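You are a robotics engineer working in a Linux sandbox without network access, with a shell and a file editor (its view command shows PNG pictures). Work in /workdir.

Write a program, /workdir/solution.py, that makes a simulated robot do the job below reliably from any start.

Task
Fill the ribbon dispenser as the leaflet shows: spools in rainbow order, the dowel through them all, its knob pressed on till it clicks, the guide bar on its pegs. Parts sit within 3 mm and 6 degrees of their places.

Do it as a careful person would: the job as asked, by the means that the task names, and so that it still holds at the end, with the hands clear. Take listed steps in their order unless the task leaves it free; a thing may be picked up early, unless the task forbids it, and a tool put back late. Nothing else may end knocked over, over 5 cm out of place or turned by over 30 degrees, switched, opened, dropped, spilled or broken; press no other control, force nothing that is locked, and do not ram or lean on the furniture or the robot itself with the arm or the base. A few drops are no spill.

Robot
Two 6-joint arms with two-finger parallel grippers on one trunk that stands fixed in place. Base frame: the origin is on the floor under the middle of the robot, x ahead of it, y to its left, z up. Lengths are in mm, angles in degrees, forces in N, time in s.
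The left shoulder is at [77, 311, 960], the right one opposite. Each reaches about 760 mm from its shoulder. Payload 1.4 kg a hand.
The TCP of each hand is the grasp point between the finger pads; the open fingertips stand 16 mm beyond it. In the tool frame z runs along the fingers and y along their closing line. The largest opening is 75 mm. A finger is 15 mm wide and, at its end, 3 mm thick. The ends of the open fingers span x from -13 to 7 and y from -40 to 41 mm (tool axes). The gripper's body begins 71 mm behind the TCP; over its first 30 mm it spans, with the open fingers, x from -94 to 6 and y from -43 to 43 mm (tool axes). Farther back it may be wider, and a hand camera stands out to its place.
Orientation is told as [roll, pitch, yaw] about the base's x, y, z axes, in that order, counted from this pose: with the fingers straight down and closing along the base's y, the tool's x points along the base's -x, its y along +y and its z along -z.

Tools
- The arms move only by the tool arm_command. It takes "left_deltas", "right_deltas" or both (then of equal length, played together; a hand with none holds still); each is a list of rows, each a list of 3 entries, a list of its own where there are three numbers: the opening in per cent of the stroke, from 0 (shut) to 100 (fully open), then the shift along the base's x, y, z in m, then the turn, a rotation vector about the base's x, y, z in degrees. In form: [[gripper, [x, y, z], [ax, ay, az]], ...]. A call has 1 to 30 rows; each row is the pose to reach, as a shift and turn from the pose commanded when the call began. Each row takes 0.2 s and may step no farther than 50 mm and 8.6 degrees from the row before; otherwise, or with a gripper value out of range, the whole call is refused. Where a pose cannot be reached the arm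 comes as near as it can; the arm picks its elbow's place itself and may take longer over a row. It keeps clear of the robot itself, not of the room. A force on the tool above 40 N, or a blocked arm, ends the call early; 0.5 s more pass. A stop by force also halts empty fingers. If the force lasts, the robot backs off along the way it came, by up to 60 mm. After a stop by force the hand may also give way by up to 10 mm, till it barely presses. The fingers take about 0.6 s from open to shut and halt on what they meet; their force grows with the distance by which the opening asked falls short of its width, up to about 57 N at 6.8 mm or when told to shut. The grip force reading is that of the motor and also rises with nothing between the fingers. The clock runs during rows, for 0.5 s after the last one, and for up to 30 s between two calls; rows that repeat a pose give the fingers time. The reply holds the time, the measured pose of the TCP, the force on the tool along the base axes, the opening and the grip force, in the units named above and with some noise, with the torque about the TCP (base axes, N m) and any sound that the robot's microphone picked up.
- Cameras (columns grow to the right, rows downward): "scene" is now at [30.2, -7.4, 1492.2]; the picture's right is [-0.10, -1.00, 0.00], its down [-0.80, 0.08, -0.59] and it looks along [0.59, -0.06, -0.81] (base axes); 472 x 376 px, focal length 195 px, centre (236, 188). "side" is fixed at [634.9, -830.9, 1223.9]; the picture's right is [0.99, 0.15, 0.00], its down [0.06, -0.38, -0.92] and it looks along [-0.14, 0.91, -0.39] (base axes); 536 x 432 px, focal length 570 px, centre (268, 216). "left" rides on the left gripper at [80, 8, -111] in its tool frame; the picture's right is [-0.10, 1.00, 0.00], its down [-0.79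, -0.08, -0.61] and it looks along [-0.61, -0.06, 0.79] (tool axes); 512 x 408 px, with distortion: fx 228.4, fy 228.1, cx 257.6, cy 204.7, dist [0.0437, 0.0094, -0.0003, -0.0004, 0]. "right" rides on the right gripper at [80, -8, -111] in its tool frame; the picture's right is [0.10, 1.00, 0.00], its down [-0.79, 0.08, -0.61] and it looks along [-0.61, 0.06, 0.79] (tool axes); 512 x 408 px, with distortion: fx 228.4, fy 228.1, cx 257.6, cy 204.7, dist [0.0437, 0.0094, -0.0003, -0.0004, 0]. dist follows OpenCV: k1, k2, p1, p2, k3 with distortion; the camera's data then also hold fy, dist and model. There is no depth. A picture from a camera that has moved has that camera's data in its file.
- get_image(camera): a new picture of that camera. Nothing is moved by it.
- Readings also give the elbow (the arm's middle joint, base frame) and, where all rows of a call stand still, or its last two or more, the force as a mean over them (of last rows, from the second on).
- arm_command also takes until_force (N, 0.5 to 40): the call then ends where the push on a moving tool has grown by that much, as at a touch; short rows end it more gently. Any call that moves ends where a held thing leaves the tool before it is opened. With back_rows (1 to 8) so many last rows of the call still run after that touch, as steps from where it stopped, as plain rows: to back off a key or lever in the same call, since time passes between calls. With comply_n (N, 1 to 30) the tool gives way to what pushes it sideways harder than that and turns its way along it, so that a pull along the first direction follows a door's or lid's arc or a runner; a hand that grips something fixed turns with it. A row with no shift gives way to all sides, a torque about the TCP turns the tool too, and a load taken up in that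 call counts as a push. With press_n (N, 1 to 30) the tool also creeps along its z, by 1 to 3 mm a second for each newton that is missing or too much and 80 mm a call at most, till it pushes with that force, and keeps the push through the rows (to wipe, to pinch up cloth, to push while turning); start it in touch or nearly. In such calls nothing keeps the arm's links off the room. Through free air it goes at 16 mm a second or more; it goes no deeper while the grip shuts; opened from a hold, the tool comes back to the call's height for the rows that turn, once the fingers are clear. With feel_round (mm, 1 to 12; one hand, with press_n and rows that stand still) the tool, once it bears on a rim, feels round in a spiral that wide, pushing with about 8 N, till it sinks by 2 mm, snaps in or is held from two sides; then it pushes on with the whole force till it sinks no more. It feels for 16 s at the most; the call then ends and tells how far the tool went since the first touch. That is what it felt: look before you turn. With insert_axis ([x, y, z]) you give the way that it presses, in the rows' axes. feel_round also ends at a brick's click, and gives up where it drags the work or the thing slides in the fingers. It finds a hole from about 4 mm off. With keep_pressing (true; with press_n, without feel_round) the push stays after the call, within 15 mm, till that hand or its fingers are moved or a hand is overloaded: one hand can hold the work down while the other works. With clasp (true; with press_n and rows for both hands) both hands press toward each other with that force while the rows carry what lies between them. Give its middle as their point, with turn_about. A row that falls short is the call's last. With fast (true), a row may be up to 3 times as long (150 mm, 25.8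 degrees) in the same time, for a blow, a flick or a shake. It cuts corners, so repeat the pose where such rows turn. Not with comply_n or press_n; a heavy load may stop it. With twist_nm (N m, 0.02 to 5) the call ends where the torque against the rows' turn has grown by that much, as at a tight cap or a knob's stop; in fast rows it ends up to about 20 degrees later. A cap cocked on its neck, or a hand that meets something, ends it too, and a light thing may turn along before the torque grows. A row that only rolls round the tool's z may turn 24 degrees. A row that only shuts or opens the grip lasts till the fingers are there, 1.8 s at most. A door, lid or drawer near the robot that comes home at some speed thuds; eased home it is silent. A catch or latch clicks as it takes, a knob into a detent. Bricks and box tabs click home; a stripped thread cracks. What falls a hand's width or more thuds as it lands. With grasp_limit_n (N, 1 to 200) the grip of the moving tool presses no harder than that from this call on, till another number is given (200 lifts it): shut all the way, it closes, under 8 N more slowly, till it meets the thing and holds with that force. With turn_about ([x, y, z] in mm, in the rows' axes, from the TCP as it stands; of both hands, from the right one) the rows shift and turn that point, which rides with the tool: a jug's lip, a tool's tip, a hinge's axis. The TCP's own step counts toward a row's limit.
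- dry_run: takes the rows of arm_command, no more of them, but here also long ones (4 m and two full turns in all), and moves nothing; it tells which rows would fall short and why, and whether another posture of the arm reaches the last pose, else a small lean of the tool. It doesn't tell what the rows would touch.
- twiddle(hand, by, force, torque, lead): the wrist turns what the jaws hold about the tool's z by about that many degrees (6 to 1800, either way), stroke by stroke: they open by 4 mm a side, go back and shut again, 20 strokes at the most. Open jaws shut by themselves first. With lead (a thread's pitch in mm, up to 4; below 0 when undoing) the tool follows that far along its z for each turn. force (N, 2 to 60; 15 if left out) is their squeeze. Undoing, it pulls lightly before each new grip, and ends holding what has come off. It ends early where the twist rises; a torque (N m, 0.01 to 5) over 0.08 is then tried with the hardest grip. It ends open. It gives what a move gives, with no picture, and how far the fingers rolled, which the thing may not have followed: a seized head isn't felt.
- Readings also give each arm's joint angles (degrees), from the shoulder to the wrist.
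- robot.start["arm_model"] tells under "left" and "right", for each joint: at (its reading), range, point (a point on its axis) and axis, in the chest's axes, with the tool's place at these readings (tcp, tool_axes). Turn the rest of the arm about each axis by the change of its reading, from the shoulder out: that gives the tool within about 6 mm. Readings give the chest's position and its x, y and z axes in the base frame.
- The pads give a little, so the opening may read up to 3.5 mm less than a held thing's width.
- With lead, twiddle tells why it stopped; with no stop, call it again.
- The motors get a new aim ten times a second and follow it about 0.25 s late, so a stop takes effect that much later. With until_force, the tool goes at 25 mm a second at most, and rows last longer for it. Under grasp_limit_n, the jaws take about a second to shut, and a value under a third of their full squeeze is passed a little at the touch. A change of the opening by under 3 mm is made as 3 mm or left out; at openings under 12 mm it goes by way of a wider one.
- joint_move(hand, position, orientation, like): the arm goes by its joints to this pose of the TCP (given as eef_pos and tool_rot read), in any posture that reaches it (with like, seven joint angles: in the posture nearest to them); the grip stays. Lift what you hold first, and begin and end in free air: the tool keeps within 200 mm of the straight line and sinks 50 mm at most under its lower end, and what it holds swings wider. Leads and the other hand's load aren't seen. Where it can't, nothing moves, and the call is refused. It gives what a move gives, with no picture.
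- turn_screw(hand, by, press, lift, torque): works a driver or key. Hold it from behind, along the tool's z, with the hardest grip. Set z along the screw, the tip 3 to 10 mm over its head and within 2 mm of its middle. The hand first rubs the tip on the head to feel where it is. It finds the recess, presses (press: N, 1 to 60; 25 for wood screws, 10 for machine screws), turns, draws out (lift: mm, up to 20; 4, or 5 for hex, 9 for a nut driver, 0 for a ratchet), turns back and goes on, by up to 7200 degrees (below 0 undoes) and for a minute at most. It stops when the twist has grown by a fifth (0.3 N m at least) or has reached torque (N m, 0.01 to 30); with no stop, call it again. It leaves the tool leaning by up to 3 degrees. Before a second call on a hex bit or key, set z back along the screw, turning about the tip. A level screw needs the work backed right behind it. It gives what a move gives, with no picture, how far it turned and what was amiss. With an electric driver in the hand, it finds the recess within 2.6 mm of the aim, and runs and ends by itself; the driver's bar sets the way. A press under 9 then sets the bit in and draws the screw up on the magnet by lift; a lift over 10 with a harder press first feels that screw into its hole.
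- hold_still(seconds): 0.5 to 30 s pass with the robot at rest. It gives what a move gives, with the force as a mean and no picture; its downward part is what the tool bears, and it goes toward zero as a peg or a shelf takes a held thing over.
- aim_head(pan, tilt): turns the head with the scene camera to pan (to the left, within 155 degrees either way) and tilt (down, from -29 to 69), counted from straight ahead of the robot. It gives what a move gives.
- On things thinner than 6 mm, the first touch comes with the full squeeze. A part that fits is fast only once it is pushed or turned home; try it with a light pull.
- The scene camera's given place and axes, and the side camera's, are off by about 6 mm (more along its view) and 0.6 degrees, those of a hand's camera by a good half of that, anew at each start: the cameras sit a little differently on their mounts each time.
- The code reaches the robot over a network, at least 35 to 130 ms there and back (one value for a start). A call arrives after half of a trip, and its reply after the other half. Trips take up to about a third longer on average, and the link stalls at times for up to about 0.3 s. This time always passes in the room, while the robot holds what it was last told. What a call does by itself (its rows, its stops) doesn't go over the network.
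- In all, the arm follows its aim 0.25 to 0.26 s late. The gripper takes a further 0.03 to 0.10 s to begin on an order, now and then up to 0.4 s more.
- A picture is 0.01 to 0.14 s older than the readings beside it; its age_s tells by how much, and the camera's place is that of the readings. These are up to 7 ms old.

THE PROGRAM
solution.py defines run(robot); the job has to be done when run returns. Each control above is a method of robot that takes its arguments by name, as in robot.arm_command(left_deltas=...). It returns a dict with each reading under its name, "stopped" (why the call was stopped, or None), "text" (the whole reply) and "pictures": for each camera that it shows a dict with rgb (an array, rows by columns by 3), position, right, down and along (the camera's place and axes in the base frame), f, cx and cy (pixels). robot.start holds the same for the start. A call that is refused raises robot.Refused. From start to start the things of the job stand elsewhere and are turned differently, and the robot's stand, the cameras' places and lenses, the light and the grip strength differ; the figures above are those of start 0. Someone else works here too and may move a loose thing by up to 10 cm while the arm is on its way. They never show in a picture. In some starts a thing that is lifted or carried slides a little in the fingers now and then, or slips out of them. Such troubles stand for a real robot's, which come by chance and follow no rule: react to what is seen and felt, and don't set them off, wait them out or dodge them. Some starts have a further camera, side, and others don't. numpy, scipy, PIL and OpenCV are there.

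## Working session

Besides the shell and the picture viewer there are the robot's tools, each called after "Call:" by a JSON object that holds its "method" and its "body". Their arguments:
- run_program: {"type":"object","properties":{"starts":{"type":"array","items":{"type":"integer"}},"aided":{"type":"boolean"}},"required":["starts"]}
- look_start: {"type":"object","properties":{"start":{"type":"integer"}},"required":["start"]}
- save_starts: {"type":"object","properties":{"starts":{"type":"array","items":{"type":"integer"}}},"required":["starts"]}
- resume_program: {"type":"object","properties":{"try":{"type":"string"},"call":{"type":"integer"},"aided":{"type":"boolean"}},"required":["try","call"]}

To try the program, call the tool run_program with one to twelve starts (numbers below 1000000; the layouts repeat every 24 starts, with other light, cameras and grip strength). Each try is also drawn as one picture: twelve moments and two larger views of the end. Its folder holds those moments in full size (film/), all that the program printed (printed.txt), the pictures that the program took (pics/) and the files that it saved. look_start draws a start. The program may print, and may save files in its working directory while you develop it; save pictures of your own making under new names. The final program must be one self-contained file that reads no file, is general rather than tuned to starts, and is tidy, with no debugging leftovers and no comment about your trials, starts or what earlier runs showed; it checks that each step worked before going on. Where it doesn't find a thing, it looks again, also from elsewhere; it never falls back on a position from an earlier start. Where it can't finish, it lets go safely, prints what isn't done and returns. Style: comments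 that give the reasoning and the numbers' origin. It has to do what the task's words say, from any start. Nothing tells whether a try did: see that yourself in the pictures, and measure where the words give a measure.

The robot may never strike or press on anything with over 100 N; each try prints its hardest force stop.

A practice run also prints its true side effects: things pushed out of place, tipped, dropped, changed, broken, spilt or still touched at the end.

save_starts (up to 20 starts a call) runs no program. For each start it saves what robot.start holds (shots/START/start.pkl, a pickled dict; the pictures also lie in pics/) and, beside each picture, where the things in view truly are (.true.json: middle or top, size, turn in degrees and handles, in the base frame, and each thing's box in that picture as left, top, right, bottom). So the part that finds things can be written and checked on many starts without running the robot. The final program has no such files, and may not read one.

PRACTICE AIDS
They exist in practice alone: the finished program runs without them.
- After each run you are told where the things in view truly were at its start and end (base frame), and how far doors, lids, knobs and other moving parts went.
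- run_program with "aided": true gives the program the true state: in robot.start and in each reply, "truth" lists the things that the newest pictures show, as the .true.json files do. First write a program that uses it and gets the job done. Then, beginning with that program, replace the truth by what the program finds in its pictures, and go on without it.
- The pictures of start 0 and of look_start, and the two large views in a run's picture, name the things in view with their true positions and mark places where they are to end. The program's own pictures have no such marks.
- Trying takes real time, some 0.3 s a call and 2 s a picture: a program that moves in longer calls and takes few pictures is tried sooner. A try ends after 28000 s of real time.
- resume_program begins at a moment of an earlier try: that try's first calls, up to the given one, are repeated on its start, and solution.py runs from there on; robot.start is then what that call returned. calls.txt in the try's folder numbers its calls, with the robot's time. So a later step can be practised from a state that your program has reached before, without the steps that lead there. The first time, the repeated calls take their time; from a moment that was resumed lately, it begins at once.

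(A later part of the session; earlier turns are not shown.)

```bash
cd /workdir; cat s/f_room.py s/g_grasps.py
```

```text
# ----------------------------------------------------------------------------------------- room

ARM_RADIUS = 45.0
# The robot keeps clear of itself by a coarser model: it refuses rows that bring the grippers within 20 mm.
MARGINS = {'platform': 5, 'left': 22, 'right': 22}
# An idle hand waits in front of its own shoulder, well above the table.
PARKED = {hand: joints_at(hand, moved(FINGERS_DOWN, [230, 335 * side, 1020])) for hand, side in SIDE.items()}


def arm_balls(hand, q):
    """Balls along the upper arm and the forearm."""
    places = joint_places(hand, links(hand, q))
    centres = [places[..., i, :] + t * (places[..., i + 1, :] - places[..., i, :])
               for i, steps in ((1, (0.3, 0.55, 0.8)), (2, (0, 0.25, 0.5, 0.75)), (3, (0, 1))) for t in steps]
    return np.stack(centres, -2)


def paced(hand, path, mm=38.0, degrees=7.0):
    """Rows along a finely sampled path, evenly fast but for a soft start and end. Near the stretch the shoulder and
    elbow turn far for a short way, and from 4 degrees a row they set the arm swinging by a centimetre and more."""
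    poses = tool_at(hand, path)
    steps = np.max([norm(np.diff(poses[:, :3, 3], axis=0)) / mm, norm(turn_of(inv(poses[:-1]) @ poses[1:])) / degrees,
                    np.abs(np.diff(path[:, 1:3], axis=0)).max(1) / max(mm / 6, 2.4)], 0)
    along = np.r_[0, np.cumsum(steps + 1e-9)]
    count = int(np.ceil(along[-1] + 2)) if along[-1] > 1 else 1
    pace = np.minimum(np.minimum(np.arange(count) + 1, count - np.arange(count)), 3)
    return np.transpose([np.interp(along[-1] * np.cumsum(pace) / pace.sum(), along, joint) for joint in path.T])


class Room:
    """What the hands may not touch, and ways around it."""

    def __init__(self, world):
        self.world = world
        # The room's walls, the leaflet and other people's things have no model. The arms keep to the convex
        # space around what is surely free: where the hands began, the robot's platform, the space in front
        # of it well above the table, and the space around the parts.
        began = [apply(world.tool(hand), gripper_balls(STROKE)[:, :3]) for hand in SIDE]
        front = [(x, y, z) for x, z in ((-90, TABLE_Z), (480, TABLE_Z + 190)) for y in (-380, 380)]
        self.free, self.walls, self.admitted = np.vstack([*began, front]), None, {}
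        self.ground = np.zeros((0, 2))  # where parts have stood; the table between them is known to be there
        self.widen(PLATFORM.corners, 0, 0)

    def widen(self, points, low=50, high=80):
        """The space widens upward, as the leaflet leans back; but a wall may stand 90 mm from a part."""
        ring = turns(Z, range(0, 360, 45))[:, :3, 0]
        more = [(points[:, None] + low * ring - 20 * Z).reshape(-1, 3), (points[:, None] + high * ring + 70 * Z).reshape(-1, 3)]
        corners = np.vstack([self.free, *more])
        hull = ConvexHull(np.vstack([corners, corners * [1, 1, 0] + 2000 * Z]))
        self.free, self.walls = hull.points[hull.vertices], np.unique(hull.equations.round(4), axis=0)

    def supposing(self, name, state):
        """This room with an arm at other readings, or with a part at another pose on the table."""
        room = copy.copy(self)
        room.world, room.admitted = self.world.fork(), dict(self.admitted)
        if name in SIDE:
            room.world.q[name] = state
        else:
            room.world.put(name, 'table', state, spread(1, 1))
            room.admit(name)
        return room

    def admit(self, name):
        """There is room around a part, and for the dowel and the knob to come at the cradle's ends."""
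        T, corners = self.world.pose(name), SHAPES[name].corners
        if norm(T[:3, 3] - self.admitted.get(name, 0)) > 15:
            self.admitted[name] = T[:3, 3]
            box = list(itertools.product(*zip(corners.min(0), corners.max(0))))
            self.widen(apply(T, box + [(340, 11, 37), (200, 50, 37), (-230, 50, 37)] * (name == 'cradle')))
            self.ground = np.vstack([self.ground, apply(T, box)[:, :2]])

    def inland(self, points):
        """How far points lie within the known part of the table."""
        borders = ConvexHull(self.ground).equations
        return -(points[..., :2] @ borders[:, :2].T + borders[:, 2]).max(-1)

    def spacing(self, name, T, ignore=()):
        """How far a part would be from the other things on the table, at each of a stack of poses."""
        points, own = apply(T, SHAPES[name].skin[::2]), (name, *SIDE, *ignore)
        return np.min([shape.distance(apply(inv(place), points), 80).min(-1) for key, (shape, place) in self.world.scene().items()
                       if key not in own and self.world.carrier(key) not in own], 0)

    def balls(self, hand, T, opening, load):
        """Centres and radii that cover a gripper and its load, given as (name, pose in the tool's frame)."""
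        balls = gripper_balls(opening)
        if load:
            corners = apply(load[1], SHAPES[load[0]].skin)
            balls = np.vstack([balls, np.c_[corners, np.zeros(len(corners))]])
        return apply(T, balls[:, :3]), balls[:, 3]

    def held(self, hand):
        name = self.world.load(hand)
        return name and (name, self.world.between(hand, name))

    def clearance(self, hand, T, opening, load=None, ignore=(), enough=30.0):
        """The least distance from anything, for each of a stack of tool poses; told up to `enough`."""
        world, other = self.world, OTHER[hand]
        centres, radii = self.balls(hand, T, opening, load)
        outer = np.flatnonzero(radii + (np.arange(len(radii)) % 11 == 0))  # the big balls and a sample of the points
        arm, thick = arm_balls(hand, joints_at(hand, T)), ARM_RADIUS + 10
        gaps = [centres[..., 2] - radii - TABLE_Z]
        for middles, radius in ((centres[:, outer], radii[outer]), (arm[:, 3::2], ARM_RADIUS)):
            gaps.append(20 - radius - (middles @ self.walls[:, :3].T + self.walls[:, 3]).max(-1))
        low, high = (centres - radii[:, None]).min(1) - enough, (centres + radii[:, None]).max(1) + enough
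        for name, (shape, place) in world.scene().items():
            corners = apply(place, shape.corners)
            margin = MARGINS.get(name, 0)
            near = ((low < corners.max(0) + margin) & (high > corners.min(0) - margin)).all(1)
            if near.any() and name not in (hand, *ignore) and world.carrier(name) not in (hand, *ignore):
                gaps.append(np.full((len(T), 1), enough))
                gap = shape.distance(apply(inv(place), centres[near]), enough + radii + margin) - radii
                gaps[-1][near, 0] = gap.min(1) - margin
        # Where an arm reaches across, its elbow comes down to the edge of the platform.
        gaps.append(PLATFORM.distance(arm, enough + thick + 10) - thick - 10)
        if other not in ignore:
            gaps.append(world.gripper(other).distance(apply(inv(world.tool(other)), arm), enough + thick) - thick)
            for centre in arm_balls(other, world.q[other]):
                gaps += [norm(centres[:, outer] - centre) - radii[outer] - thick, norm(arm - centre) - ARM_RADIUS - thick]
        return np.minimum(np.min([gap.min(-1) for gap in gaps], 0), enough)

    def clearance_at(self, hand, q, ignore=()):
        return self.clearance(hand, self.world.tool(hand, q=q), self.world.opening[hand], self.held(hand), ignore)

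    def route(self, hand, goal):
        """A path to the readings `goal`: straight in the joints, or by way of higher places, or of such that
        a random search finds."""
        world, start = self.world, self.world.q[hand]
        ends = self.clearance_at(hand, np.array([start, goal]))

        def raised(q, by):
            T = world.tool(hand, q=q)
            return np.clip(world.readings_for(hand, moved(T, by * Z + unit(FOOT[hand] - T[:3, 3]) * [by / 3, by / 3, 0])), LOW, HIGH)

        def rated(first, last, via=None):
            stops = np.array([start, first, (first + last) / 2 if via is None else via, last, goal])
            path = np.vstack([np.linspace(a, b, int(np.abs(b - a).max() / 2) + 2) for a, b in zip(stops, stops[1:])])
            # A path needs 20 mm of room, but near its ends no more than they have.
            places = tool_at(hand, path)[:, :3, 3]
            need = np.minimum(20, np.min([ends[i] - 2 + 0.3 * norm(places - places[i]) for i in (0, -1)], 0))
            lack = np.maximum(need - self.clearance_at(hand, path), 0)
            return lack.max() + 0.05 * lack.sum(), lack.max(), stops, path

        best = rated(start, goal)
        lifts = [(30, 30), (70, 0), (0, 70), (70, 70), (140, 140), (30, 30), (100, 100)]
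        for i in range(150):
            if best[1] <= i / 25:
                break
            if i < len(lifts):
                trial = rated(raised(start, lifts[i][0]), raised(goal, lifts[i][1]), PARKED[hand] if i > 4 else None)
            else:
                change = world.random.normal(0, world.random.choice([4, 10, 25]), (3, 6)) * (world.random.random((3, 1)) < 0.6)
                trial = rated(*np.clip(best[2][[1, 3, 2]] + change, LOW, HIGH))
            best = min(best, trial, key=lambda rating: rating[0])
        if best[1] > 12:
            raise Failed(f'the {hand} hand has no free way')
        return paced(hand, best[3])

    def views(self, hand, target, near, far):
        """Postures in which the target stands in the part of the picture that the fingers leave clear."""
        world, count = self.world, 12000
        aside = world.random.uniform([-0.5, -0.35, 1], [-0.1, 0.35, 1], (count, 3))
        sight = LENS[hand][:3, 3] + unit(aside) * world.random.uniform(near, far, (count, 1))
        T = pose(Rotation.random(count, world.random).as_matrix(), target) @ shift(-sight)
        T = T[(T[:, 2, 2] < 0.1) & (leeway(joints_at(hand, T)) > 3)]
        q = world.readings_for(hand, T)
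        return q[leeway(q) > 3][:500]


# --------------------------------------------------------------------------------------- grasps

def product(*stacks):
    """All products of one pose from each stack."""
    return functools.reduce(lambda a, b: (a[:, None] @ b).reshape(-1, 4, 4), (np.reshape(stack, (-1, 4, 4)) for stack in stacks))


class Grasps:
    """Ways to hold a part that is so wide between the pads: tool poses in its frame, each with a cost."""

    def __init__(self, width, poses, costs):
        self.width, self.poses, self.costs = width, poses, costs


def pinches(width, places, leans, pads, cost=0.0):
    """Closing along y on these places, leaning toward x, with these spots (x, z) of the pads.
    A grip near the fingertips costs, as it leaves less room for a slip."""
    poses = product(shift(places), turns(Y, leans), FLIPS, FINGERS_DOWN, shift([(-x, 0, -z) for x, z in pads]))
    return Grasps(width, poses, cost + np.resize([0.06 * max(z - 7, 0) for _, z in pads], len(poses)))


PRESS = 20.0  # N; the knob clicks at 15 to 17
FLIPS, SPINS = turns(Z, [0, 180]), turns(X, np.arange(0, 360, 7.5))
# The turns that leave a part's look and fit unchanged, in its own frame.
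SYMMETRY = {'spool': product(SPINS, FLIPS), 'dowel': SPINS, 'knob': SPINS, 'bar': FLIPS}
# A spool is taken across its diameter and near the fingertips, where they are narrower than it is.
# The dowel is taken by its head or its shaft, the knob best from behind.
GRASPS = {'spool': [pinches(54, [(0, 0, 0)], range(0, 61, 10), [(-2, 7), (-5, 7), (-2, 10), (-5, 10)])],
          'dowel': [pinches(22, [(2, 0, 0)], range(-60, 61, 10), [(-3, 7), (-3, 10)]),
                    pinches(10, [(x, 0, 0) for x in (-62, -85, -110)], range(-45, 46, 15), [(-3, 8), (-3, 11)], 0.2)],
          'knob': [pinches(22, [(-3, 0, 0)], [*range(-90, -50, 10), *np.arange(-52.5, -29, 2.5)], [(-3, 8)]),
                   pinches(22, [(0, 0, 0)], range(-15, 76, 15), [(-3, 8)], 0.5)],
          'bar': [pinches(16, [(x, 0, 3) for x in (0, 20, 40)], range(-50, 51, 5), [(-3, 9)])]}
LIFT = [(shift(12 * Z), [])]  # out of its bed
DETOUR = 3.0  # the cost of a grasp after which the part has to be put down and taken anew
BERTH = Shape().box('white', (-150, 150), (-55, 55), (0, 70))  # the cradle with fingers at both ends of the dowel


class Planner:
    """Rates ways to take and to set down a part. A rating of 1 is at ease, and 0 only just possible."""

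    def __init__(self, room):
        self.room, self.world = room, room.world

    def rate(self, hand, T, stages, ignore, ease=0, push=0 * Z):
        """T holds the candidates. A stage is a motion in the base frame, a way back along the fingers,
        the opening, and what may be touched. At T the hand may have to push with some force."""
        shape, T = T.shape[:-2], T.reshape(-1, 4, 4)
        q = joints_at(hand, T)
        effort = torques(hand, links(hand, q), T[:, :3, 3], push) / STIFFNESS
        left = np.flatnonzero((T[:, 2, 2] < 0.3) & (leeway(q) > -8))
        rating = np.zeros(len(T))
        if len(left):
            rating[left] = np.minimum(1, (leeway(self.world.readings_for(hand, T[left]) + effort[left]) - 2 + ease) / 10)
            left = left[rating[left] > 0]
        for motion, back, opening, touched in stages:
            if not len(left):
                break
            poses = motion @ T[left] @ shift(-back * Z)
            rating[left] = np.minimum(rating[left], (leeway(self.world.readings_for(hand, poses)) - 2 + ease) / 10)
            poses, left = poses[rating[left] > 0], left[rating[left] > 0]
            if len(left):
                gap = self.room.clearance(hand, poses, min(opening, STROKE), None, (*touched, *ignore), 6.0)
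                rating[left] = np.minimum(rating[left], (gap - 0.8 + ease) / 5)
                left = left[rating[left] > 0]
        # Of about equally easy poses, the one nearest to upright is best, or the one that a push bends least.
        cost = 0.03 * norm(effort) if push.any() else 0.3 * (1 + T[:, 2, 2])
        return np.where(rating > 0, np.sqrt(np.abs(rating)) - cost, -np.inf).reshape(shape)

    def takings(self, hand, name, grasps, ignore, then=LIFT, push=0 * Z):
        """For each grasp its best rating, and the tool's pose in the part's frame for that.
        `then` holds the motions that follow, each with what else may be touched."""
        turned, width = SYMMETRY[kind(name)] @ grasps.poses[:, None], grasps.width
        stages = [(np.eye(4), back, width + 6, []) for back in (0, 20, 50)]
        stages += [(motion, 0, width, [name, *touched]) for motion, touched in [(np.eye(4), []), *then]]
        ratings = self.rate(hand, self.world.pose(name) @ turned, stages, ignore, 0, push)
        return ratings.max(1), turned[np.arange(len(turned)), ratings.argmax(1)]

    @staticmethod
    def leaving(name, width, coming):
        """The stages of bringing a part by way of some offsets, and of letting it go."""
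        return ([(np.eye(4), back, width + 5, [name]) for back in (0, 20, 45)] +
                [(shift(by), 0, width, [name]) for by in (0 * Z, *coming)])

    def settings(self, hand, name, grasps, ignore, ease=0, turning=0):
        """For each grasp its best rating, and for that the part's pose in the cradle's frame when it is let go.
        `turning` is the cost of each degree by which the hand would have to turn."""
        cradle, seats, costs = self.world.pose('cradle'), HOMES[name] @ SYMMETRY[kind(name)], 0
        if name in RAINBOW:  # where the lower finger would meet the cradle, a spool may be let go a little early
            seats, costs = product(shift(np.outer([1, 5, 9], Z)), seats), np.repeat([0, 0.15, 0.3], len(seats))
        T = cradle @ seats @ grasps.poses[:, None]
        coming = [(-40, 0, 25), (-26, 0, 0)] if name == 'knob' else [(0, 0, 20), (0, 0, 60)]
        if name == 'dowel':
            short = self.shortfall(grasps)
            T, costs = moved(T, (short[:, None] * cradle[:3, 0])[:, None]), 0.5 * (short > 0)[:, None]
            coming = [(225 - short.min(), 0, up) for up in (40, 0)]
        stages = self.leaving(name, grasps.width, coming @ cradle[:3, :3].T)
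        ratings = self.rate(hand, T, stages, ignore, ease, PRESS * cradle[:3, 0] * (name == 'knob')) - costs
        if turning:
            ratings -= turning * norm(turn_of(inv(self.world.tool(hand)) @ T))
        return ratings.max(1), seats[ratings.argmax(1)]

    @staticmethod
    def shortfall(grasps):
        """How far from home the dowel is when the fingers that hold it come within 4 mm of the end plate."""
        balls = gripper_balls(grasps.width)
        points = apply(grasps.poses, balls[:, :3])
        ahead = np.where(norm(points[..., 1:]) - balls[:, 3] < 34, balls[:, 3] - points[..., 0], -np.inf)
        return np.maximum(0, ahead.max(1) - 10 + 4)

    def present_grasp(self, hand):
        """The pads give, so the opening reads 1.2 mm less than the width of what they hold."""
        return Grasps(round(self.world.opening[hand] + 1.2), self.world.between(self.world.load(hand), hand)[None], 0)

    def best_grasp(self, name, putters):
        """The rating, hand, width and tool pose for taking a part that one of the putters is to put in."""
        options = []
        for hand, grasps in itertools.product(SIDE, GRASPS[kind(name)]):
            takings, poses = self.takings(hand, name, grasps, [OTHER[hand]])
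            ratings = takings - DETOUR
            if hand in putters and takings.max() > -np.inf:
                ratings = np.maximum(ratings, np.minimum(takings, self.settings(hand, name, grasps, [OTHER[hand]])[0]))
            ratings = ratings - grasps.costs
            options.append((ratings.max(), hand, grasps.width, poses[ratings.argmax()]))
        return max(options, key=lambda option: option[0])

    def spots(self, name, berths):
        """Places where a part can lie for a while, with their costs: the empty beds, and the table between
        the parts. They keep off the cradle, also at the poses `berths` that it is going to take."""
        room, random, corners = self.room, self.world.random, SHAPES[name].corners
        beds = np.reshape([T for bed, T in self.world.beds.items() if kind(bed) == kind(name)], (-1, 4, 4))
        places = [beds[room.spacing(name, beds, [bed + ' bed' for bed in BEDS]) > 8]]
        costs = [np.zeros(len(places[0]))]
        for lie, (rotation, *_) in list(enumerate(LIES[kind(name)]))[name in BEDS:]:
            rest = turn(rotation, (TABLE_Z - apply(turn(rotation), corners)[:, 2].min()) * Z)
            where = np.c_[random.uniform(room.ground.min(0), room.ground.max(0), (4000, 2)), np.zeros(4000)]
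            T = turn(random.uniform(0, 360, (4000, 1)) * Z, where) @ rest
            T = T[room.inland(apply(T, corners)).min(1) > -15][:900 if name in ('bar', 'dowel') else 300]
            gap = np.min([room.spacing(name, T), *(8 + BERTH.distance(apply(inv(berth) @ T, SHAPES[name].skin[::4])).min(1) for berth in berths)], 0)
            places.append(T[gap > 8])
            costs.append(0.1 + 0.2 * lie + np.maximum(30 - gap[gap > 8], 0) ** 2 / 900)
        return np.vstack(places), np.concatenate(costs)

    def resting_place(self, hand, putters, berths):
        """Where a hand can put its load down so that it can best be taken again."""
        name, grasp = self.world.load(hand), self.present_grasp(hand)
        places, costs = self.spots(name, [self.world.pose('cradle'), *berths])
        places = places[:, None] @ SYMMETRY[kind(name)]
        ratings = self.rate(hand, places @ grasp.poses[0], self.leaving(name, grasp.width, [40 * Z]), [OTHER[hand]], 1)
        places, ratings = places[np.arange(len(places)), ratings.argmax(1)], np.minimum(ratings.max(1), 0.8)
        best, value, order = None, -np.inf, np.argsort(costs - ratings + self.world.random.uniform(0, 0.15, len(costs)))
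        for i in [*order[:6], *self.world.random.permutation(order[ratings[order] > -np.inf])[:14]]:
            if ratings[i] - costs[i] > value + 0.5:
                again = Planner(self.room.supposing(name, places[i])).best_grasp(name, putters)[0]
                best, value = max((best, value), (places[i], min(ratings[i], max(again, -2 * DETOUR)) - costs[i]), key=lambda pair: pair[1])
        if best is None:
            raise Failed(f'no place to put the {name} down')
        return best

    def pressing(self):
        """The hand that is to press the knob on, and the cradle's pose at which the other can hold against it.

        Where an arm can't reach, or would bend too far, the cradle is swung about a point on the dowel's line.
        That pulls the dowel's head only sideways, so the dowel stays in."""
        cradle = self.world.pose('cradle')
        swings = [(0, cradle)]
        for pivot, degrees in itertools.product((-400, -200, -100, 0, 200, 400), range(-55, 56, 10)):
            T = cradle @ turn(degrees * Z, [pivot, BORE[1], 0]) @ shift([-pivot, -BORE[1], 0])
            way = arc(cradle, T, 8)
            if self.room.inland(T[:3, 3]) > 5 and self.room.spacing('cradle', way, ['bar']).min() > 10:
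                swings.append((0.06 + 0.0006 * (norm((T - cradle)[:3, 3]) + abs(degrees)) + 0.08 * self.bar_in_way(way), T))
        best = -np.inf, None, None
        for cost, T in sorted(swings, key=lambda swing: swing[0]):
            if best[0] >= 0.23 - cost:  # a rating of 0.23 is ample: the joints then give by 130 mm at most
                break
            planner, ignore = Planner(self.room.supposing('cradle', T)), ['bar'] if cost else []
            for hand in SIDE:
                rating = planner.takings(OTHER[hand], 'dowel', GRASPS['dowel'][0], [hand, *ignore], [], -PRESS * T[:3, 0])[0].max()
                if rating - cost > best[0]:
                    rating = min(rating, 0.23, planner.settings(hand, 'knob', GRASPS['knob'][0], [OTHER[hand], *ignore])[0].max())
                    best = max(best, (rating - cost, hand, T), key=lambda option: option[0])
        if not best[1]:
            raise Failed('the hands can not reach both ends of the dowel')
        return best[1:]

    def bar_in_way(self, way):
        """Whether the cradle would come within 12 mm of the loose bar on a way."""
        world = self.world
        return world.knows('bar') and SHAPES['cradle'].distance(apply(inv(way) @ world.pose('bar'), SHAPES['bar'].skin)).min() < 12
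```

```bash
cd /workdir; cat s/h_hands.py s/e_rig.py
```

```text
# ---------------------------------------------------------------------------------------- hands

# Places on the table within the arms' reach, for keeping track of a search.
SPOTS = np.array([(x, y, TABLE_Z + 20.0) for x in range(120, 800, 30) for y in range(-600, 900, 30)])


# The way out of the cradle for each kind of part, and how far along it the part is free.
EXITS = {'spool': (Z, 58), 'dowel': (X, 202), 'knob': (-X, 15), 'bar': (Z, 13)}


def course(start, legs):
    """Rows on straight legs. A leg is its number of rows and the values at its end."""
    ends = [np.array(end, float) for _, end in [(0, start), *legs]]
    return np.concatenate([np.linspace(a, b, rows + 1)[1:] for (rows, _), a, b in zip(legs, ends, ends[1:])])


def row(by=0 * Z, spin=0 * Z, push=0 * Z):
    return np.hstack([by, spin, push])


class Hands:
    """Moving, looking, gripping and letting go."""

    def __init__(self, robot):
        self.rig = Rig(robot)
        self.world = self.rig.world
        self.room = Room(self.world)
        self.planner = Planner(self.room)
        self.unseen = np.ones(len(SPOTS))
        self.seen = set()  # the parts that the last picture showed

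    # Moving.

    def check_grips(self):
        for hand in SIDE:
            if (load := self.world.load(hand)) and self.world.opening[hand] < 3:
                self.world.lose(load)
                raise Failed(f'the {load} slipped out of the {hand} hand')

    def go(self, hand, path, give=7.0):
        """Follows a path. The arm yields some 5 mm for each newton, so if it comes to rest
        more than `give` mm short, it has met something."""
        give += 12 * (self.rig.adrift[hand] == 3)
        for rows in (path, path[-1:]):
            stopped = self.rig.follow(hand, rows)
            self.check_grips()
            if stopped:
                raise Failed(f'the {hand} hand was stopped ({stopped})')
            short = norm((tool_at(hand, path[-1]) - tool_at(hand, self.world.q[hand]))[:3, 3])
            if short < give:
                return
        self.rig.relax(hand)
        raise Failed(f'the {hand} hand was held up {short:.0f} mm short')

    def path_through(self, hand, poses):
        """The readings for poses that begin at the present one. The joints' slack follows their way."""
        way = self.world.way[hand]
        last = self.rig.ways(hand, self.world.readings_for(hand, poses, way))[-1]
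        path = self.world.readings_for(hand, poses, np.linspace(way, last, len(poses)))
        if leeway(path).min() < min(leeway(path[0]), 0) - 1:
            raise Failed(f'the {hand} hand is at the end of its reach')
        return path

    def slide(self, hand, T, step=12.0, give=7.0):
        """Straight to a pose, by so many mm a row."""
        self.go(hand, paced(hand, self.path_through(hand, line(self.world.tool(hand), T, 12)), step, step / 3), give)

    def engagement(self, hand):
        """How deep the hand's load is in the cradle, on the dowel or on the pegs; 0 if it is free."""
        name = self.world.load(hand)
        if not name:
            return 0
        (axis, free), off = EXITS[kind(name)], (self.world.between('cradle', name) - HOMES[name])[:3, 3]
        return max(free - off @ axis, 0) if norm(np.cross(off, axis)) < 20 else 0

    def free_hands(self):
        return [hand for hand in SIDE if not self.engagement(hand)]

    def withdraw(self, hand):
        """Takes the load back the way it came."""
        world, depth = self.world, self.engagement(hand)
        if depth:
            axis = world.pose('cradle')[:3, :3] @ EXITS[kind(world.load(hand))][0]
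            self.slide(hand, moved(world.tool(hand), (depth + 10) * axis), 6, 15)

    def travel(self, hand, q):
        if np.abs(q - self.world.q[hand]).max() > 1.5:
            self.withdraw(hand)
            self.go(hand, self.room.route(hand, q), 12)

    def come(self, hand, T):
        """To a pose, by whatever way is free."""
        q = self.world.readings_for(hand, T)
        if leeway(q) < -1:
            raise Failed(f'the {hand} hand is at the end of its reach')
        self.travel(hand, q)

    def park(self, hand):
        self.travel(hand, PARKED[hand])

    def trim(self, hand, T, points, within):
        """Brings points of the tool's frame to where the pose T puts them, to within so many mm.
        Where a shake makes it worse, the hand touches something."""
        world, bias, before = self.world, 0, np.inf
        for _ in range(5):
            off = norm(apply(world.tool(hand), points) - apply(T, points)).max()
            if off < within or off > max(before, 2 * within):
                return
            q = world.readings_for(hand, T)
            self.rig.shake(hand, q + bias)
            bias, before = np.clip(bias + 0.5 * (q - world.q[hand]), -0.3, 0.3), off

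    def feel(self, hand, zero, point, rows):
        """Moves the load in touch with the work. A row is a shift from the tool's pose `zero`, a turn about a point
        of the load, and that point's push, all in the cradle's axes. A hand that holds the dowel pushes against it."""
        world, other, axes = self.world, OTHER[hand], self.world.pose('cradle')[:3, :3]
        point, rows = apply(world.between(hand, world.load(hand)), point), rows[[*range(len(rows)), -1]]
        frame, forces = pose(axes, apply(zero, point)), rows[:, 6:] @ axes.T
        pushes = {hand: (self.path_through(hand, frame @ twist(rows[:, :6]) @ inv(frame) @ zero), point, forces)}
        if world.load(other) == 'dowel':
            pushes[other] = np.tile(world.q[other], (len(rows), 1)), world.between(other, 'dowel')[:3, 3], -forces
        self.rig.press(pushes)
        self.check_grips()

    def feel_through(self, hand, zero, point, legs):
        """The same on straight legs from where the hand is."""
        here = (self.world.tool(hand) - zero)[:3, 3] @ self.world.pose('cradle')[:3, :3]
        self.feel(hand, zero, point, course(row(here), legs))

    def rub(self, hand, touching, point, push, stroke, asides):
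        """Draws a point of the load to and fro over a hole under a light push, each stroke so many mm aside.
        At the tool's pose `touching` it would just enter."""
        side = unit(np.cross(push, stroke))
        ends = [end * (-1) ** i * stroke + aside * side for i, aside in enumerate(asides) for end in (-1, 1)]
        self.feel_through(hand, touching, point, [(count, row(end, push=push)) for count, end in zip([4, 6, 1, 6, 1, 6], ends)] + [(3, row(push=push))])

    def hook(self, hand, touching, point, push, drag):
        """Puts the load's hole over a pin that it fits closely. Tilted, the hole's rim is drawn onto the pin,
        catches there and centres itself from up to 3 mm aside; then the load is set straight."""
        world, ahead = self.world, unit(push)
        frame = pose(world.pose('cradle')[:3, :3], apply(touching @ world.between(hand, world.load(hand)), point))
        tilts = np.outer([15, 12, 9, 6], np.cross(ahead, drag))
        room = leeway(world.readings_for(hand, frame @ turn(tilts, -4 * ahead) @ inv(frame) @ touching))
        tilt = tilts[np.argmax(np.minimum(room, 2))]
        caught = row(ahead + 4 * drag, tilt, push)
        self.feel_through(hand, touching, point, [(5, row(-4 * ahead - 4 * drag, tilt)), (4, row(-4 * drag, tilt, push)), (1, row(-4 * drag, tilt, push)),
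                                                  (8, caught), (2, caught), (7, row(2 * ahead + 2 * drag, push=1.25 * push))])

    # Looking.

    def study(self, picture, wanted=()):
        world = self.world
        self.seen = seen = world.study(picture, wanted)
        if sum(world.carrier(name) == 'cradle' for name in seen) > 2:  # the spools in it tell where it is
            seen.add('cradle')
            world.misses['cradle'] = 0
        if 'cradle' in seen and world.carrier('dowel') == 'cradle':  # and it tells where the hidden dowel is
            seen.add('dowel')
        for name in seen:
            if world.carrier(name) == 'table':
                self.room.admit(name)
        spots = apply(inv(world.camera(picture.hand)), SPOTS)
        self.unseen *= 1 - 0.7 * (picture.sees(spots) & (norm(spots) < 550))
        return seen

    def look(self, hand, *wanted):
        """Takes a picture, and tells whether it shows all that is wanted."""
        return set(wanted) <= self.study(self.rig.picture(hand), wanted)

    def in_view(self, hand, q, points):
        """For each posture and point: is the point in the clear part of the picture, and how far is it?"""
        sights = apply(inv(self.world.tool(hand, q=q)), points) - LENS[hand][:3, 3]
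        slopes = sights[..., :2] / np.maximum(sights[..., 2:], 1)
        return (slopes[..., 0] < 0) & (slopes[..., 0] > -0.62) & (np.abs(slopes[..., 1]) < 0.9), norm(sights)

    def search(self, names):
        """Looks over the table till the parts are found: first around where they were, or near the others."""
        world = self.world
        self.unseen[:] = np.maximum(self.unseen, 0.5 * any(name in world.parts for name in names))
        for turn_ in range(16):
            missing = [name for name in names if not world.knows(name)]
            if not missing:
                return
            lost = [name for name in missing if name in world.parts]
            hints = [world.pose(name)[:2, 3] for name in lost or world.parts] or [(450, 100)]
            near = np.exp(-0.5 * (norm(SPOTS[:, None, :2] - hints).min(1) / (70 + 15 * turn_ if lost else 170)) ** 2)
            weights, options = self.unseen ** 2 * (near + 0.002), []
            for hand, target in itertools.product(self.free_hands(), world.random.choice(SPOTS, 4, p=weights / weights.sum())):
                q = self.room.views(hand, target, 260, 420)
                q = q[self.room.clearance_at(hand, q) > 25] if len(q) else q
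                if len(q):
                    T = world.tool(hand, q=q)
                    clear, far = self.in_view(hand, q, SPOTS)
                    # Steep views part the spools of a row best. The unknown is kept 110 mm below the gripper.
                    steep = np.clip((T[:, 2, 3:] - TABLE_Z + 100) / far - 0.45, 0, 0.35)
                    centres, radii = self.room.balls(hand, T, STROKE, self.room.held(hand))
                    gain = (clear * (far < 520) * steep) @ weights * ((centres[..., 2] - radii).min(1) > TABLE_Z + 110)
                    gain *= (0.4 if world.load(hand) else 1) / (1 + norm(q - world.q[hand]) / 300)
                    options.append((gain.max(), hand, q[gain.argmax()]))
            gain, hand, q = max(options, key=lambda option: option[0], default=(0, None, None))
            if gain > 0:
                self.travel(hand, q)
                self.look(hand, *(missing if turn_ > 7 else lost))
        missing = [name for name in names if not world.knows(name)]
        if missing:
            raise Failed('not found: ' + ', '.join(missing))

    def viewpoint(self, hand, groups, near, liking, busy=()):
        """The posture with the freest sight of some groups of points, and its worth, to which liking(q, rays)
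        adds. It keeps clear of the other arm's coming postures, `busy`."""
        world, other, points = self.world, OTHER[hand], np.vstack(groups)
        rooms = [self.room] + [self.room.supposing(other, posture) for posture in busy]
        scene = {name: entry for name, entry in world.scene().items() if name != hand}

        def best_of(q, count):
            eyes = apply(world.tool(hand, q=q), LENS[hand][:3, 3])
            clear, distance = self.in_view(hand, q, points)
            for i, point in enumerate(points):
                rays, arm = unit(eyes - point), arm_balls(other, world.q[other]) - point
                reach = np.clip(rays @ arm.T, 0, distance[:, i, None])
                clear[:, i] &= cast(point + 4 * rays.mean(0), rays, scene)[0] > distance[:, i] - 10
                clear[:, i] &= norm(reach[..., None] * rays[:, None] - arm).min(1) > ARM_RADIUS
            shares = [group.mean(1) for group in np.split(clear, np.cumsum([len(group) for group in groups[:-1]], dtype=int), 1)]
            # From under 35 degrees the parts stand against things that have no model, not against the mat.
            rays = unit(points.mean(0) - eyes)
            worth = np.mean(shares, 0) + 0.5 * np.min(shares, 0) - np.abs(distance.mean(1) - near) / 500
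            worth += liking(q, rays) - 5 * np.maximum(rays[:, 2] + 0.57, 0) - 0.3 * np.maximum(3 - leeway(q), 0)
            order = np.argsort(-worth)[:80]
            q, worth = q[order], worth[order] - sum(0.1 * np.maximum(24 - room.clearance_at(hand, q[order]), 0) for room in rooms)
            order = np.argsort(-worth)[:count]
            return q[order], worth[order]

        q, worth = best_of(np.vstack([world.q[hand], self.room.views(hand, points.mean(0), near - 30, near + 170)]), 8)
        for degrees in (8, 4):
            q, worth = best_of(np.vstack([q, q.repeat(40, 0) + world.random.normal(0, degrees, (40 * len(q), 6))]), 5)
        return q[0], worth[0]

    def inspect(self, name, hand=None, like=None):
        """Looks closely at a part, if possible from a posture like the given one. Tells whether it was seen."""
        world, options = self.world, []
        points = np.array([world.pose(name)[:3, 3]]) + (45 * Z if name == 'cradle' else 0)
        for hand in [hand] if hand else self.free_hands():
            near = world.q[hand] if like is None else like
            q, worth = self.viewpoint(hand, [points], 220, lambda q, rays: -norm(q - near) / 200 - 0.4 * rays[:, 2])
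            options.append((worth - 0.4 * bool(world.load(hand)), hand, q))
        _, hand, q = max(options, key=lambda option: option[0])
        self.travel(hand, q)
        return self.look(hand, name)

    def locate(self, name):
        """Makes sure of a part that was missed: by a closer look, or else by a search."""
        world = self.world
        if world.misses[name] == 1 and world.carrier(name) not in SIDE and not self.inspect(name):
            world.lose(name)
        self.search([name])

    def approach(self, hand, name, goal):
        """To the pose goal(), which depends on a part, and a look at that part. If the arm's errors there are
        still unsure by over 3 mm, it first looks from further off."""
        world = self.world
        q = world.readings_for(hand, goal())
        if np.trace(world.doubt(lambda x: inv(world.tool(hand, x, q)) @ world.pose(name, x))) > 4 ** 2:
            self.confirm(name, self.inspect(name, hand, q))
        self.come(hand, goal())
        self.confirm(name, self.look(hand, name))

    def confirm(self, name, seen):
        if not seen:
            self.world.misses[name] += 1
            raise Failed(f'the {name} was not seen where it was expected')

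    # Gripping.

    def close_on(self, hand, name, width, grasp):
        """Grips a part; `grasp` is the tool's pose in the part's frame."""
        world, rig = self.world, self.rig

        def goal(back=50):
            return world.pose(name) @ grasp @ shift(-back * Z)

        def gap(opening):
            return self.room.clearance(hand, np.array([goal(back) for back in (0, 20, 50)]), opening, None, [name], 6.0).min()

        openings = [min(width + extra, STROKE) for extra in (22, 16, 12, 9, 6)]
        rig.grip[hand] = max(openings, key=lambda opening: min(gap(opening), (opening - width) / 2))
        self.approach(hand, name, goal)
        for back in (22, 0):
            off = twist_of(inv(world.tool(hand)) @ goal(back + 25))
            if norm(off[:3]) > 15 or norm(off[3:]) > 10 or gap(width + 6) < -0.5:
                raise Failed(f'the {name} lies otherwise than planned')
            self.slide(hand, goal(back))
            if back:
                self.look(hand, name)
        self.trim(hand, goal(0), np.zeros((1, 3)), 3)
        if abs(rig.set_grip(hand, 0) - width + 1.5) > 3.5:
            felt = world.opening[hand]
            self.let_go(hand, width + 8)
            world.nudge(name, 5, 8)
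            raise Failed(f'the fingers shut to {felt:.0f} mm on the {name}')

    def hold(self, hand, name):
        """From now on the part rides on the hand. The pads have centred it and turned it parallel to them."""
        world = self.world
        place = world.between(hand, name)
        if name == 'bar':
            across = np.cross(place[:3, 1], Y) * np.sign(place[1, 1])
        else:
            across = np.cross(place[:3, 0], place[:3, 0] * [1, 0, 1])
        pinch = apply(place, (inv(place)[:3, 3] @ X) * X)
        place = shift(pinch * [1, 0, 1]) @ turn(np.degrees(across)) @ shift(-pinch) @ place
        lever = np.eye(6)
        lever[:3, 3:] = np.radians(np.cross(np.eye(3), place[:3, 3] - pinch * [1, 0, 1])).T
        world.put(name, hand, world.tool(hand) @ place, along(place, lever @ spread([1.5, 0.3, 1.5], [0.6, 2, 0.6]) @ lever.T))

    def get_clear(self, hand, first):
        """Moves by a short first leg, which frees the hand, and then on by 33 mm: in the same direction
        if there is room and reach for that, else up and aside."""
        world, start = self.world, self.world.tool(hand)
        free = moved(start, first)
        onward = [33 * unit(first), 33 * Z, *(33 * Z + 30 * turns(Z, range(0, 360, 45))[:, :3, 0])]

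        def ease(way):
            q = world.readings_for(hand, way[4:])
            return min(self.room.clearance_at(hand, q).min(), leeway(q).min(), 2)

        way = max((np.vstack([line(start, free, 3), line(free, moved(free, by), 8)]) for by in onward), key=ease)
        self.go(hand, paced(hand, self.path_through(hand, way), 12, 4), 9)

    def take(self, hand, name, width, grasp):
        self.close_on(hand, name, width, grasp)
        self.hold(hand, name)
        self.get_clear(hand, 12 * Z)

    def let_go(self, hand, opening):
        self.rig.set_grip(hand, opening)
        self.get_clear(hand, -15 * self.world.tool(hand)[:3, 2])

    def fetch(self, name, putters):
        """Takes a part, if possible so that one of the putters can put it in. Returns the hand."""
        self.locate(name)
        rating, hand, width, grasp = self.planner.best_grasp(name, putters)
        if rating == -np.inf:
            self.world.misses[name] = 1
            raise Failed(f'no grasp for the {name}')
        self.park(OTHER[hand])
        self.take(hand, name, width, grasp)
        return hand

    def set_down(self, hand, putters=tuple(SIDE), berths=()):
        """Puts the load down for a while."""
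        world, name = self.world, self.world.load(hand)
        self.withdraw(hand)
        self.look(hand, name)
        place = self.planner.resting_place(hand, putters, berths)

        def goal(up):
            return moved(place, up * Z) @ world.between(name, hand)

        if OTHER[hand] in self.free_hands():
            self.park(OTHER[hand])
        self.come(hand, goal(45))
        self.look(hand, name)
        self.slide(hand, goal(12))
        self.slide(hand, goal(-1), 4, 12)
        world.put(name, 'table', moved(world.pose(name), (place - world.pose(name))[2, 3] * Z), along(place, spread([3, 3, 0.5], [1, 1, 4])))
        self.let_go(hand, world.opening[hand] + 8)
        self.confirm(name, self.look(hand, name))

    def lower(self, hand):
        """Where no good place for the load is found, it is let go on whatever lies below it."""
        world, name = self.world, self.world.load(hand)
        if not self.engagement(hand):
            height = apply(world.pose(name), SHAPES[name].corners)[:, 2].min() - TABLE_Z
            with contextlib.suppress(Failed):
                self.slide(hand, moved(world.tool(hand), -height * Z), 8)
        world.lose(name)
        self.let_go(hand, world.opening[hand] + 8)

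# ------------------------------------------------------------------------------------------ rig

# Each kind of part's weight (N), from how far it pulls the arm down, and its centre of mass.
WEIGHTS = {'spool': (0.25, (0, 0, 0)), 'dowel': (0.15, (-60, 0, 0)), 'knob': (0.07, (0, 0, 0)), 'bar': (0.3, (0, 0, 0))}


class Rig:
    """The robot's calls. Paths are given as joint readings; every reply goes into the world."""

    def __init__(self, robot):
        self.robot, self.reply = robot, robot.start
        self.aim = {hand: self.reading(hand) for hand in SIDE}  # the commanded pose, which no reply tells
        self.adrift = dict.fromkeys(SIDE, 0)  # after a stop the aim is a guess, till so many free moves have told it
        self.grip = {hand: STROKE for hand in SIDE}
        self.heard = ''
        self.world = World(self.aim)
        self.pictures = {hand: Picture(hand, robot.start['pictures'][hand]) for hand in SIDE}

    def reading(self, hand):
        rotation = Rotation.from_euler('xyz', self.reply[hand + '_tool_rot'], degrees=True).as_matrix()
        return pose(rotation, self.reply[hand + '_eef_pos']) @ FINGERS_DOWN

    def force(self, hand):
        return np.array(self.reply.get(hand + '_mean force', self.reply[hand + '_wrist_force']))

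    def effort(self, hand, q, point, force):
        """How far the joints' commands have to lie beyond q for a force at a point of the tool's frame."""
        true = q + self.world.joint_errors(hand, q, 0, self.world.x)
        return torques(hand, links(hand, true), apply(tool_at(hand, true), point), force[..., None, :]) / STIFFNESS

    def bearing(self, hand, q):
        """The commands that hold the joints at q against the weight of the load."""
        name = self.world.load(hand)
        if not name:
            return q
        weight, centre = WEIGHTS[kind(name)]
        return q + self.effort(hand, q, apply(self.world.between(hand, name), centre), weight * Z)

    def ways(self, hand, path):
        """Which way each joint goes at each row; a turn back by less than a quarter degree counts in part."""
        steps = np.diff(path, axis=0, prepend=[self.world.q[hand]]) / 0.12
        return np.array(list(itertools.accumulate(steps, lambda way, step: np.clip(way + step, -1, 1), initial=self.world.way[hand]))[1:])

    def command(self, aims, ways):
        """One call. For each hand that takes part: a stack of poses, and the way its joints go last."""
        count, rows = max(map(len, aims.values())), {}
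        for hand, poses in aims.items():
            poses = poses[np.minimum(np.arange(count), len(poses) - 1)]
            shifts, spins = (poses - self.aim[hand])[:, :3, 3] / 1000, turn_of(poses @ inv(self.aim[hand]))
            rows[hand + '_deltas'] = [[100 * self.grip[hand] / STROKE, a.tolist(), b.tolist()] for a, b in zip(shifts, spins)]
        try:
            self.reply = self.robot.arm_command(**rows)
        except self.robot.Refused as refusal:
            raise Failed(f'a move was refused: {refusal}') from None
        for hand in SIDE:
            self.world.arm_moved(hand, joints_at(hand, self.reading(hand)), ways.get(hand, self.world.way[hand]))
            self.world.opening[hand] = self.reply[hand + '_opening']
        self.heard += self.reply.get('heard', '')
        # A row that falls short ends the call like a stop, but is told under a key of its own.
        stopped = self.reply['stopped'] or next((why for key, why in self.reply.items() if 'out of reach' in key), None)
        for hand, poses in aims.items():
            self.aim[hand] = poses[-1]
            if stopped:
                self.guess_aim(hand)
                self.adrift[hand] = 3
        return stopped

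    def guess_aim(self, hand):
        """Right to a millimetre after a move through free air, and to some ten after a stop."""
        self.aim[hand] = tool_at(hand, self.bearing(hand, self.world.q[hand]) + LAG * self.world.way[hand])

    def follow(self, hand, path):
        """Leads a hand along a path. Returns why it was stopped, if it was."""
        while len(path):
            # A call has 30 rows at most, and beyond a quarter turn their rotation vectors spread apart.
            within = np.cumprod(norm(turn_of(inv(self.aim[hand]) @ tool_at(hand, path[:29]))) < 90).sum()
            part, path = np.split(path, [max(within, 1)])
            ways = self.ways(hand, part)
            commands = tool_at(hand, self.bearing(hand, part) + LAG * ways)
            before = self.world.q[hand]
            stopped = self.command({hand: commands[[*range(len(part)), -1]]}, {hand: ways[-1]})
            if stopped:
                return stopped
            if self.adrift[hand] and norm(self.world.q[hand] - before) > 5:
                self.guess_aim(hand)
                self.adrift[hand] -= 1
        return None

    def shake(self, hand, q):
        """A shiver that dies away leaves each joint in the middle of its friction's dead band."""
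        swings = np.outer([1, -0.9, 0.8, -0.7, 0.6, -0.5, 0.45, -0.4, 0.35, -0.3, 0.2, -0.1, 0, 0], [0.6, 0.8, -1.2, 1, 0.8, 0.8])
        return self.command({hand: tool_at(hand, self.bearing(hand, q) + swings[2:])}, {hand: np.zeros(6)})

    def press(self, pushes):
        """For each hand: a short path, a point of the tool's frame, and the force that it is to push with at each
        row. The soft joints need the command some 5 mm further on for each newton, and turned by a degree."""
        aims, ways = {}, {}
        for hand, (path, point, forces) in pushes.items():
            way = self.ways(hand, path)
            aims[hand], ways[hand] = tool_at(hand, self.bearing(hand, path) + LAG * way + self.effort(hand, path, point, forces)), way[-1]
        self.command(aims, ways)

    def relax(self, hand):
        """Takes the command back to where the arm is, so that it presses no more."""
        start = joints_at(hand, self.aim[hand])
        path = paced(hand, np.linspace(start, self.bearing(hand, self.world.q[hand]), 20), 25, 4)
        self.command({hand: tool_at(hand, path)}, {hand: np.zeros(6)})
        self.adrift[hand] = 3

    def set_grip(self, hand, opening):
        self.grip[hand] = min(opening, STROKE)
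        self.command({hand: self.aim[hand][None]}, {})
        return self.world.opening[hand]

    def picture(self, hand):
        self.pictures[hand] = Picture(hand, self.robot.get_image(camera=hand)['pictures'][hand])
        return self.pictures[hand]
```

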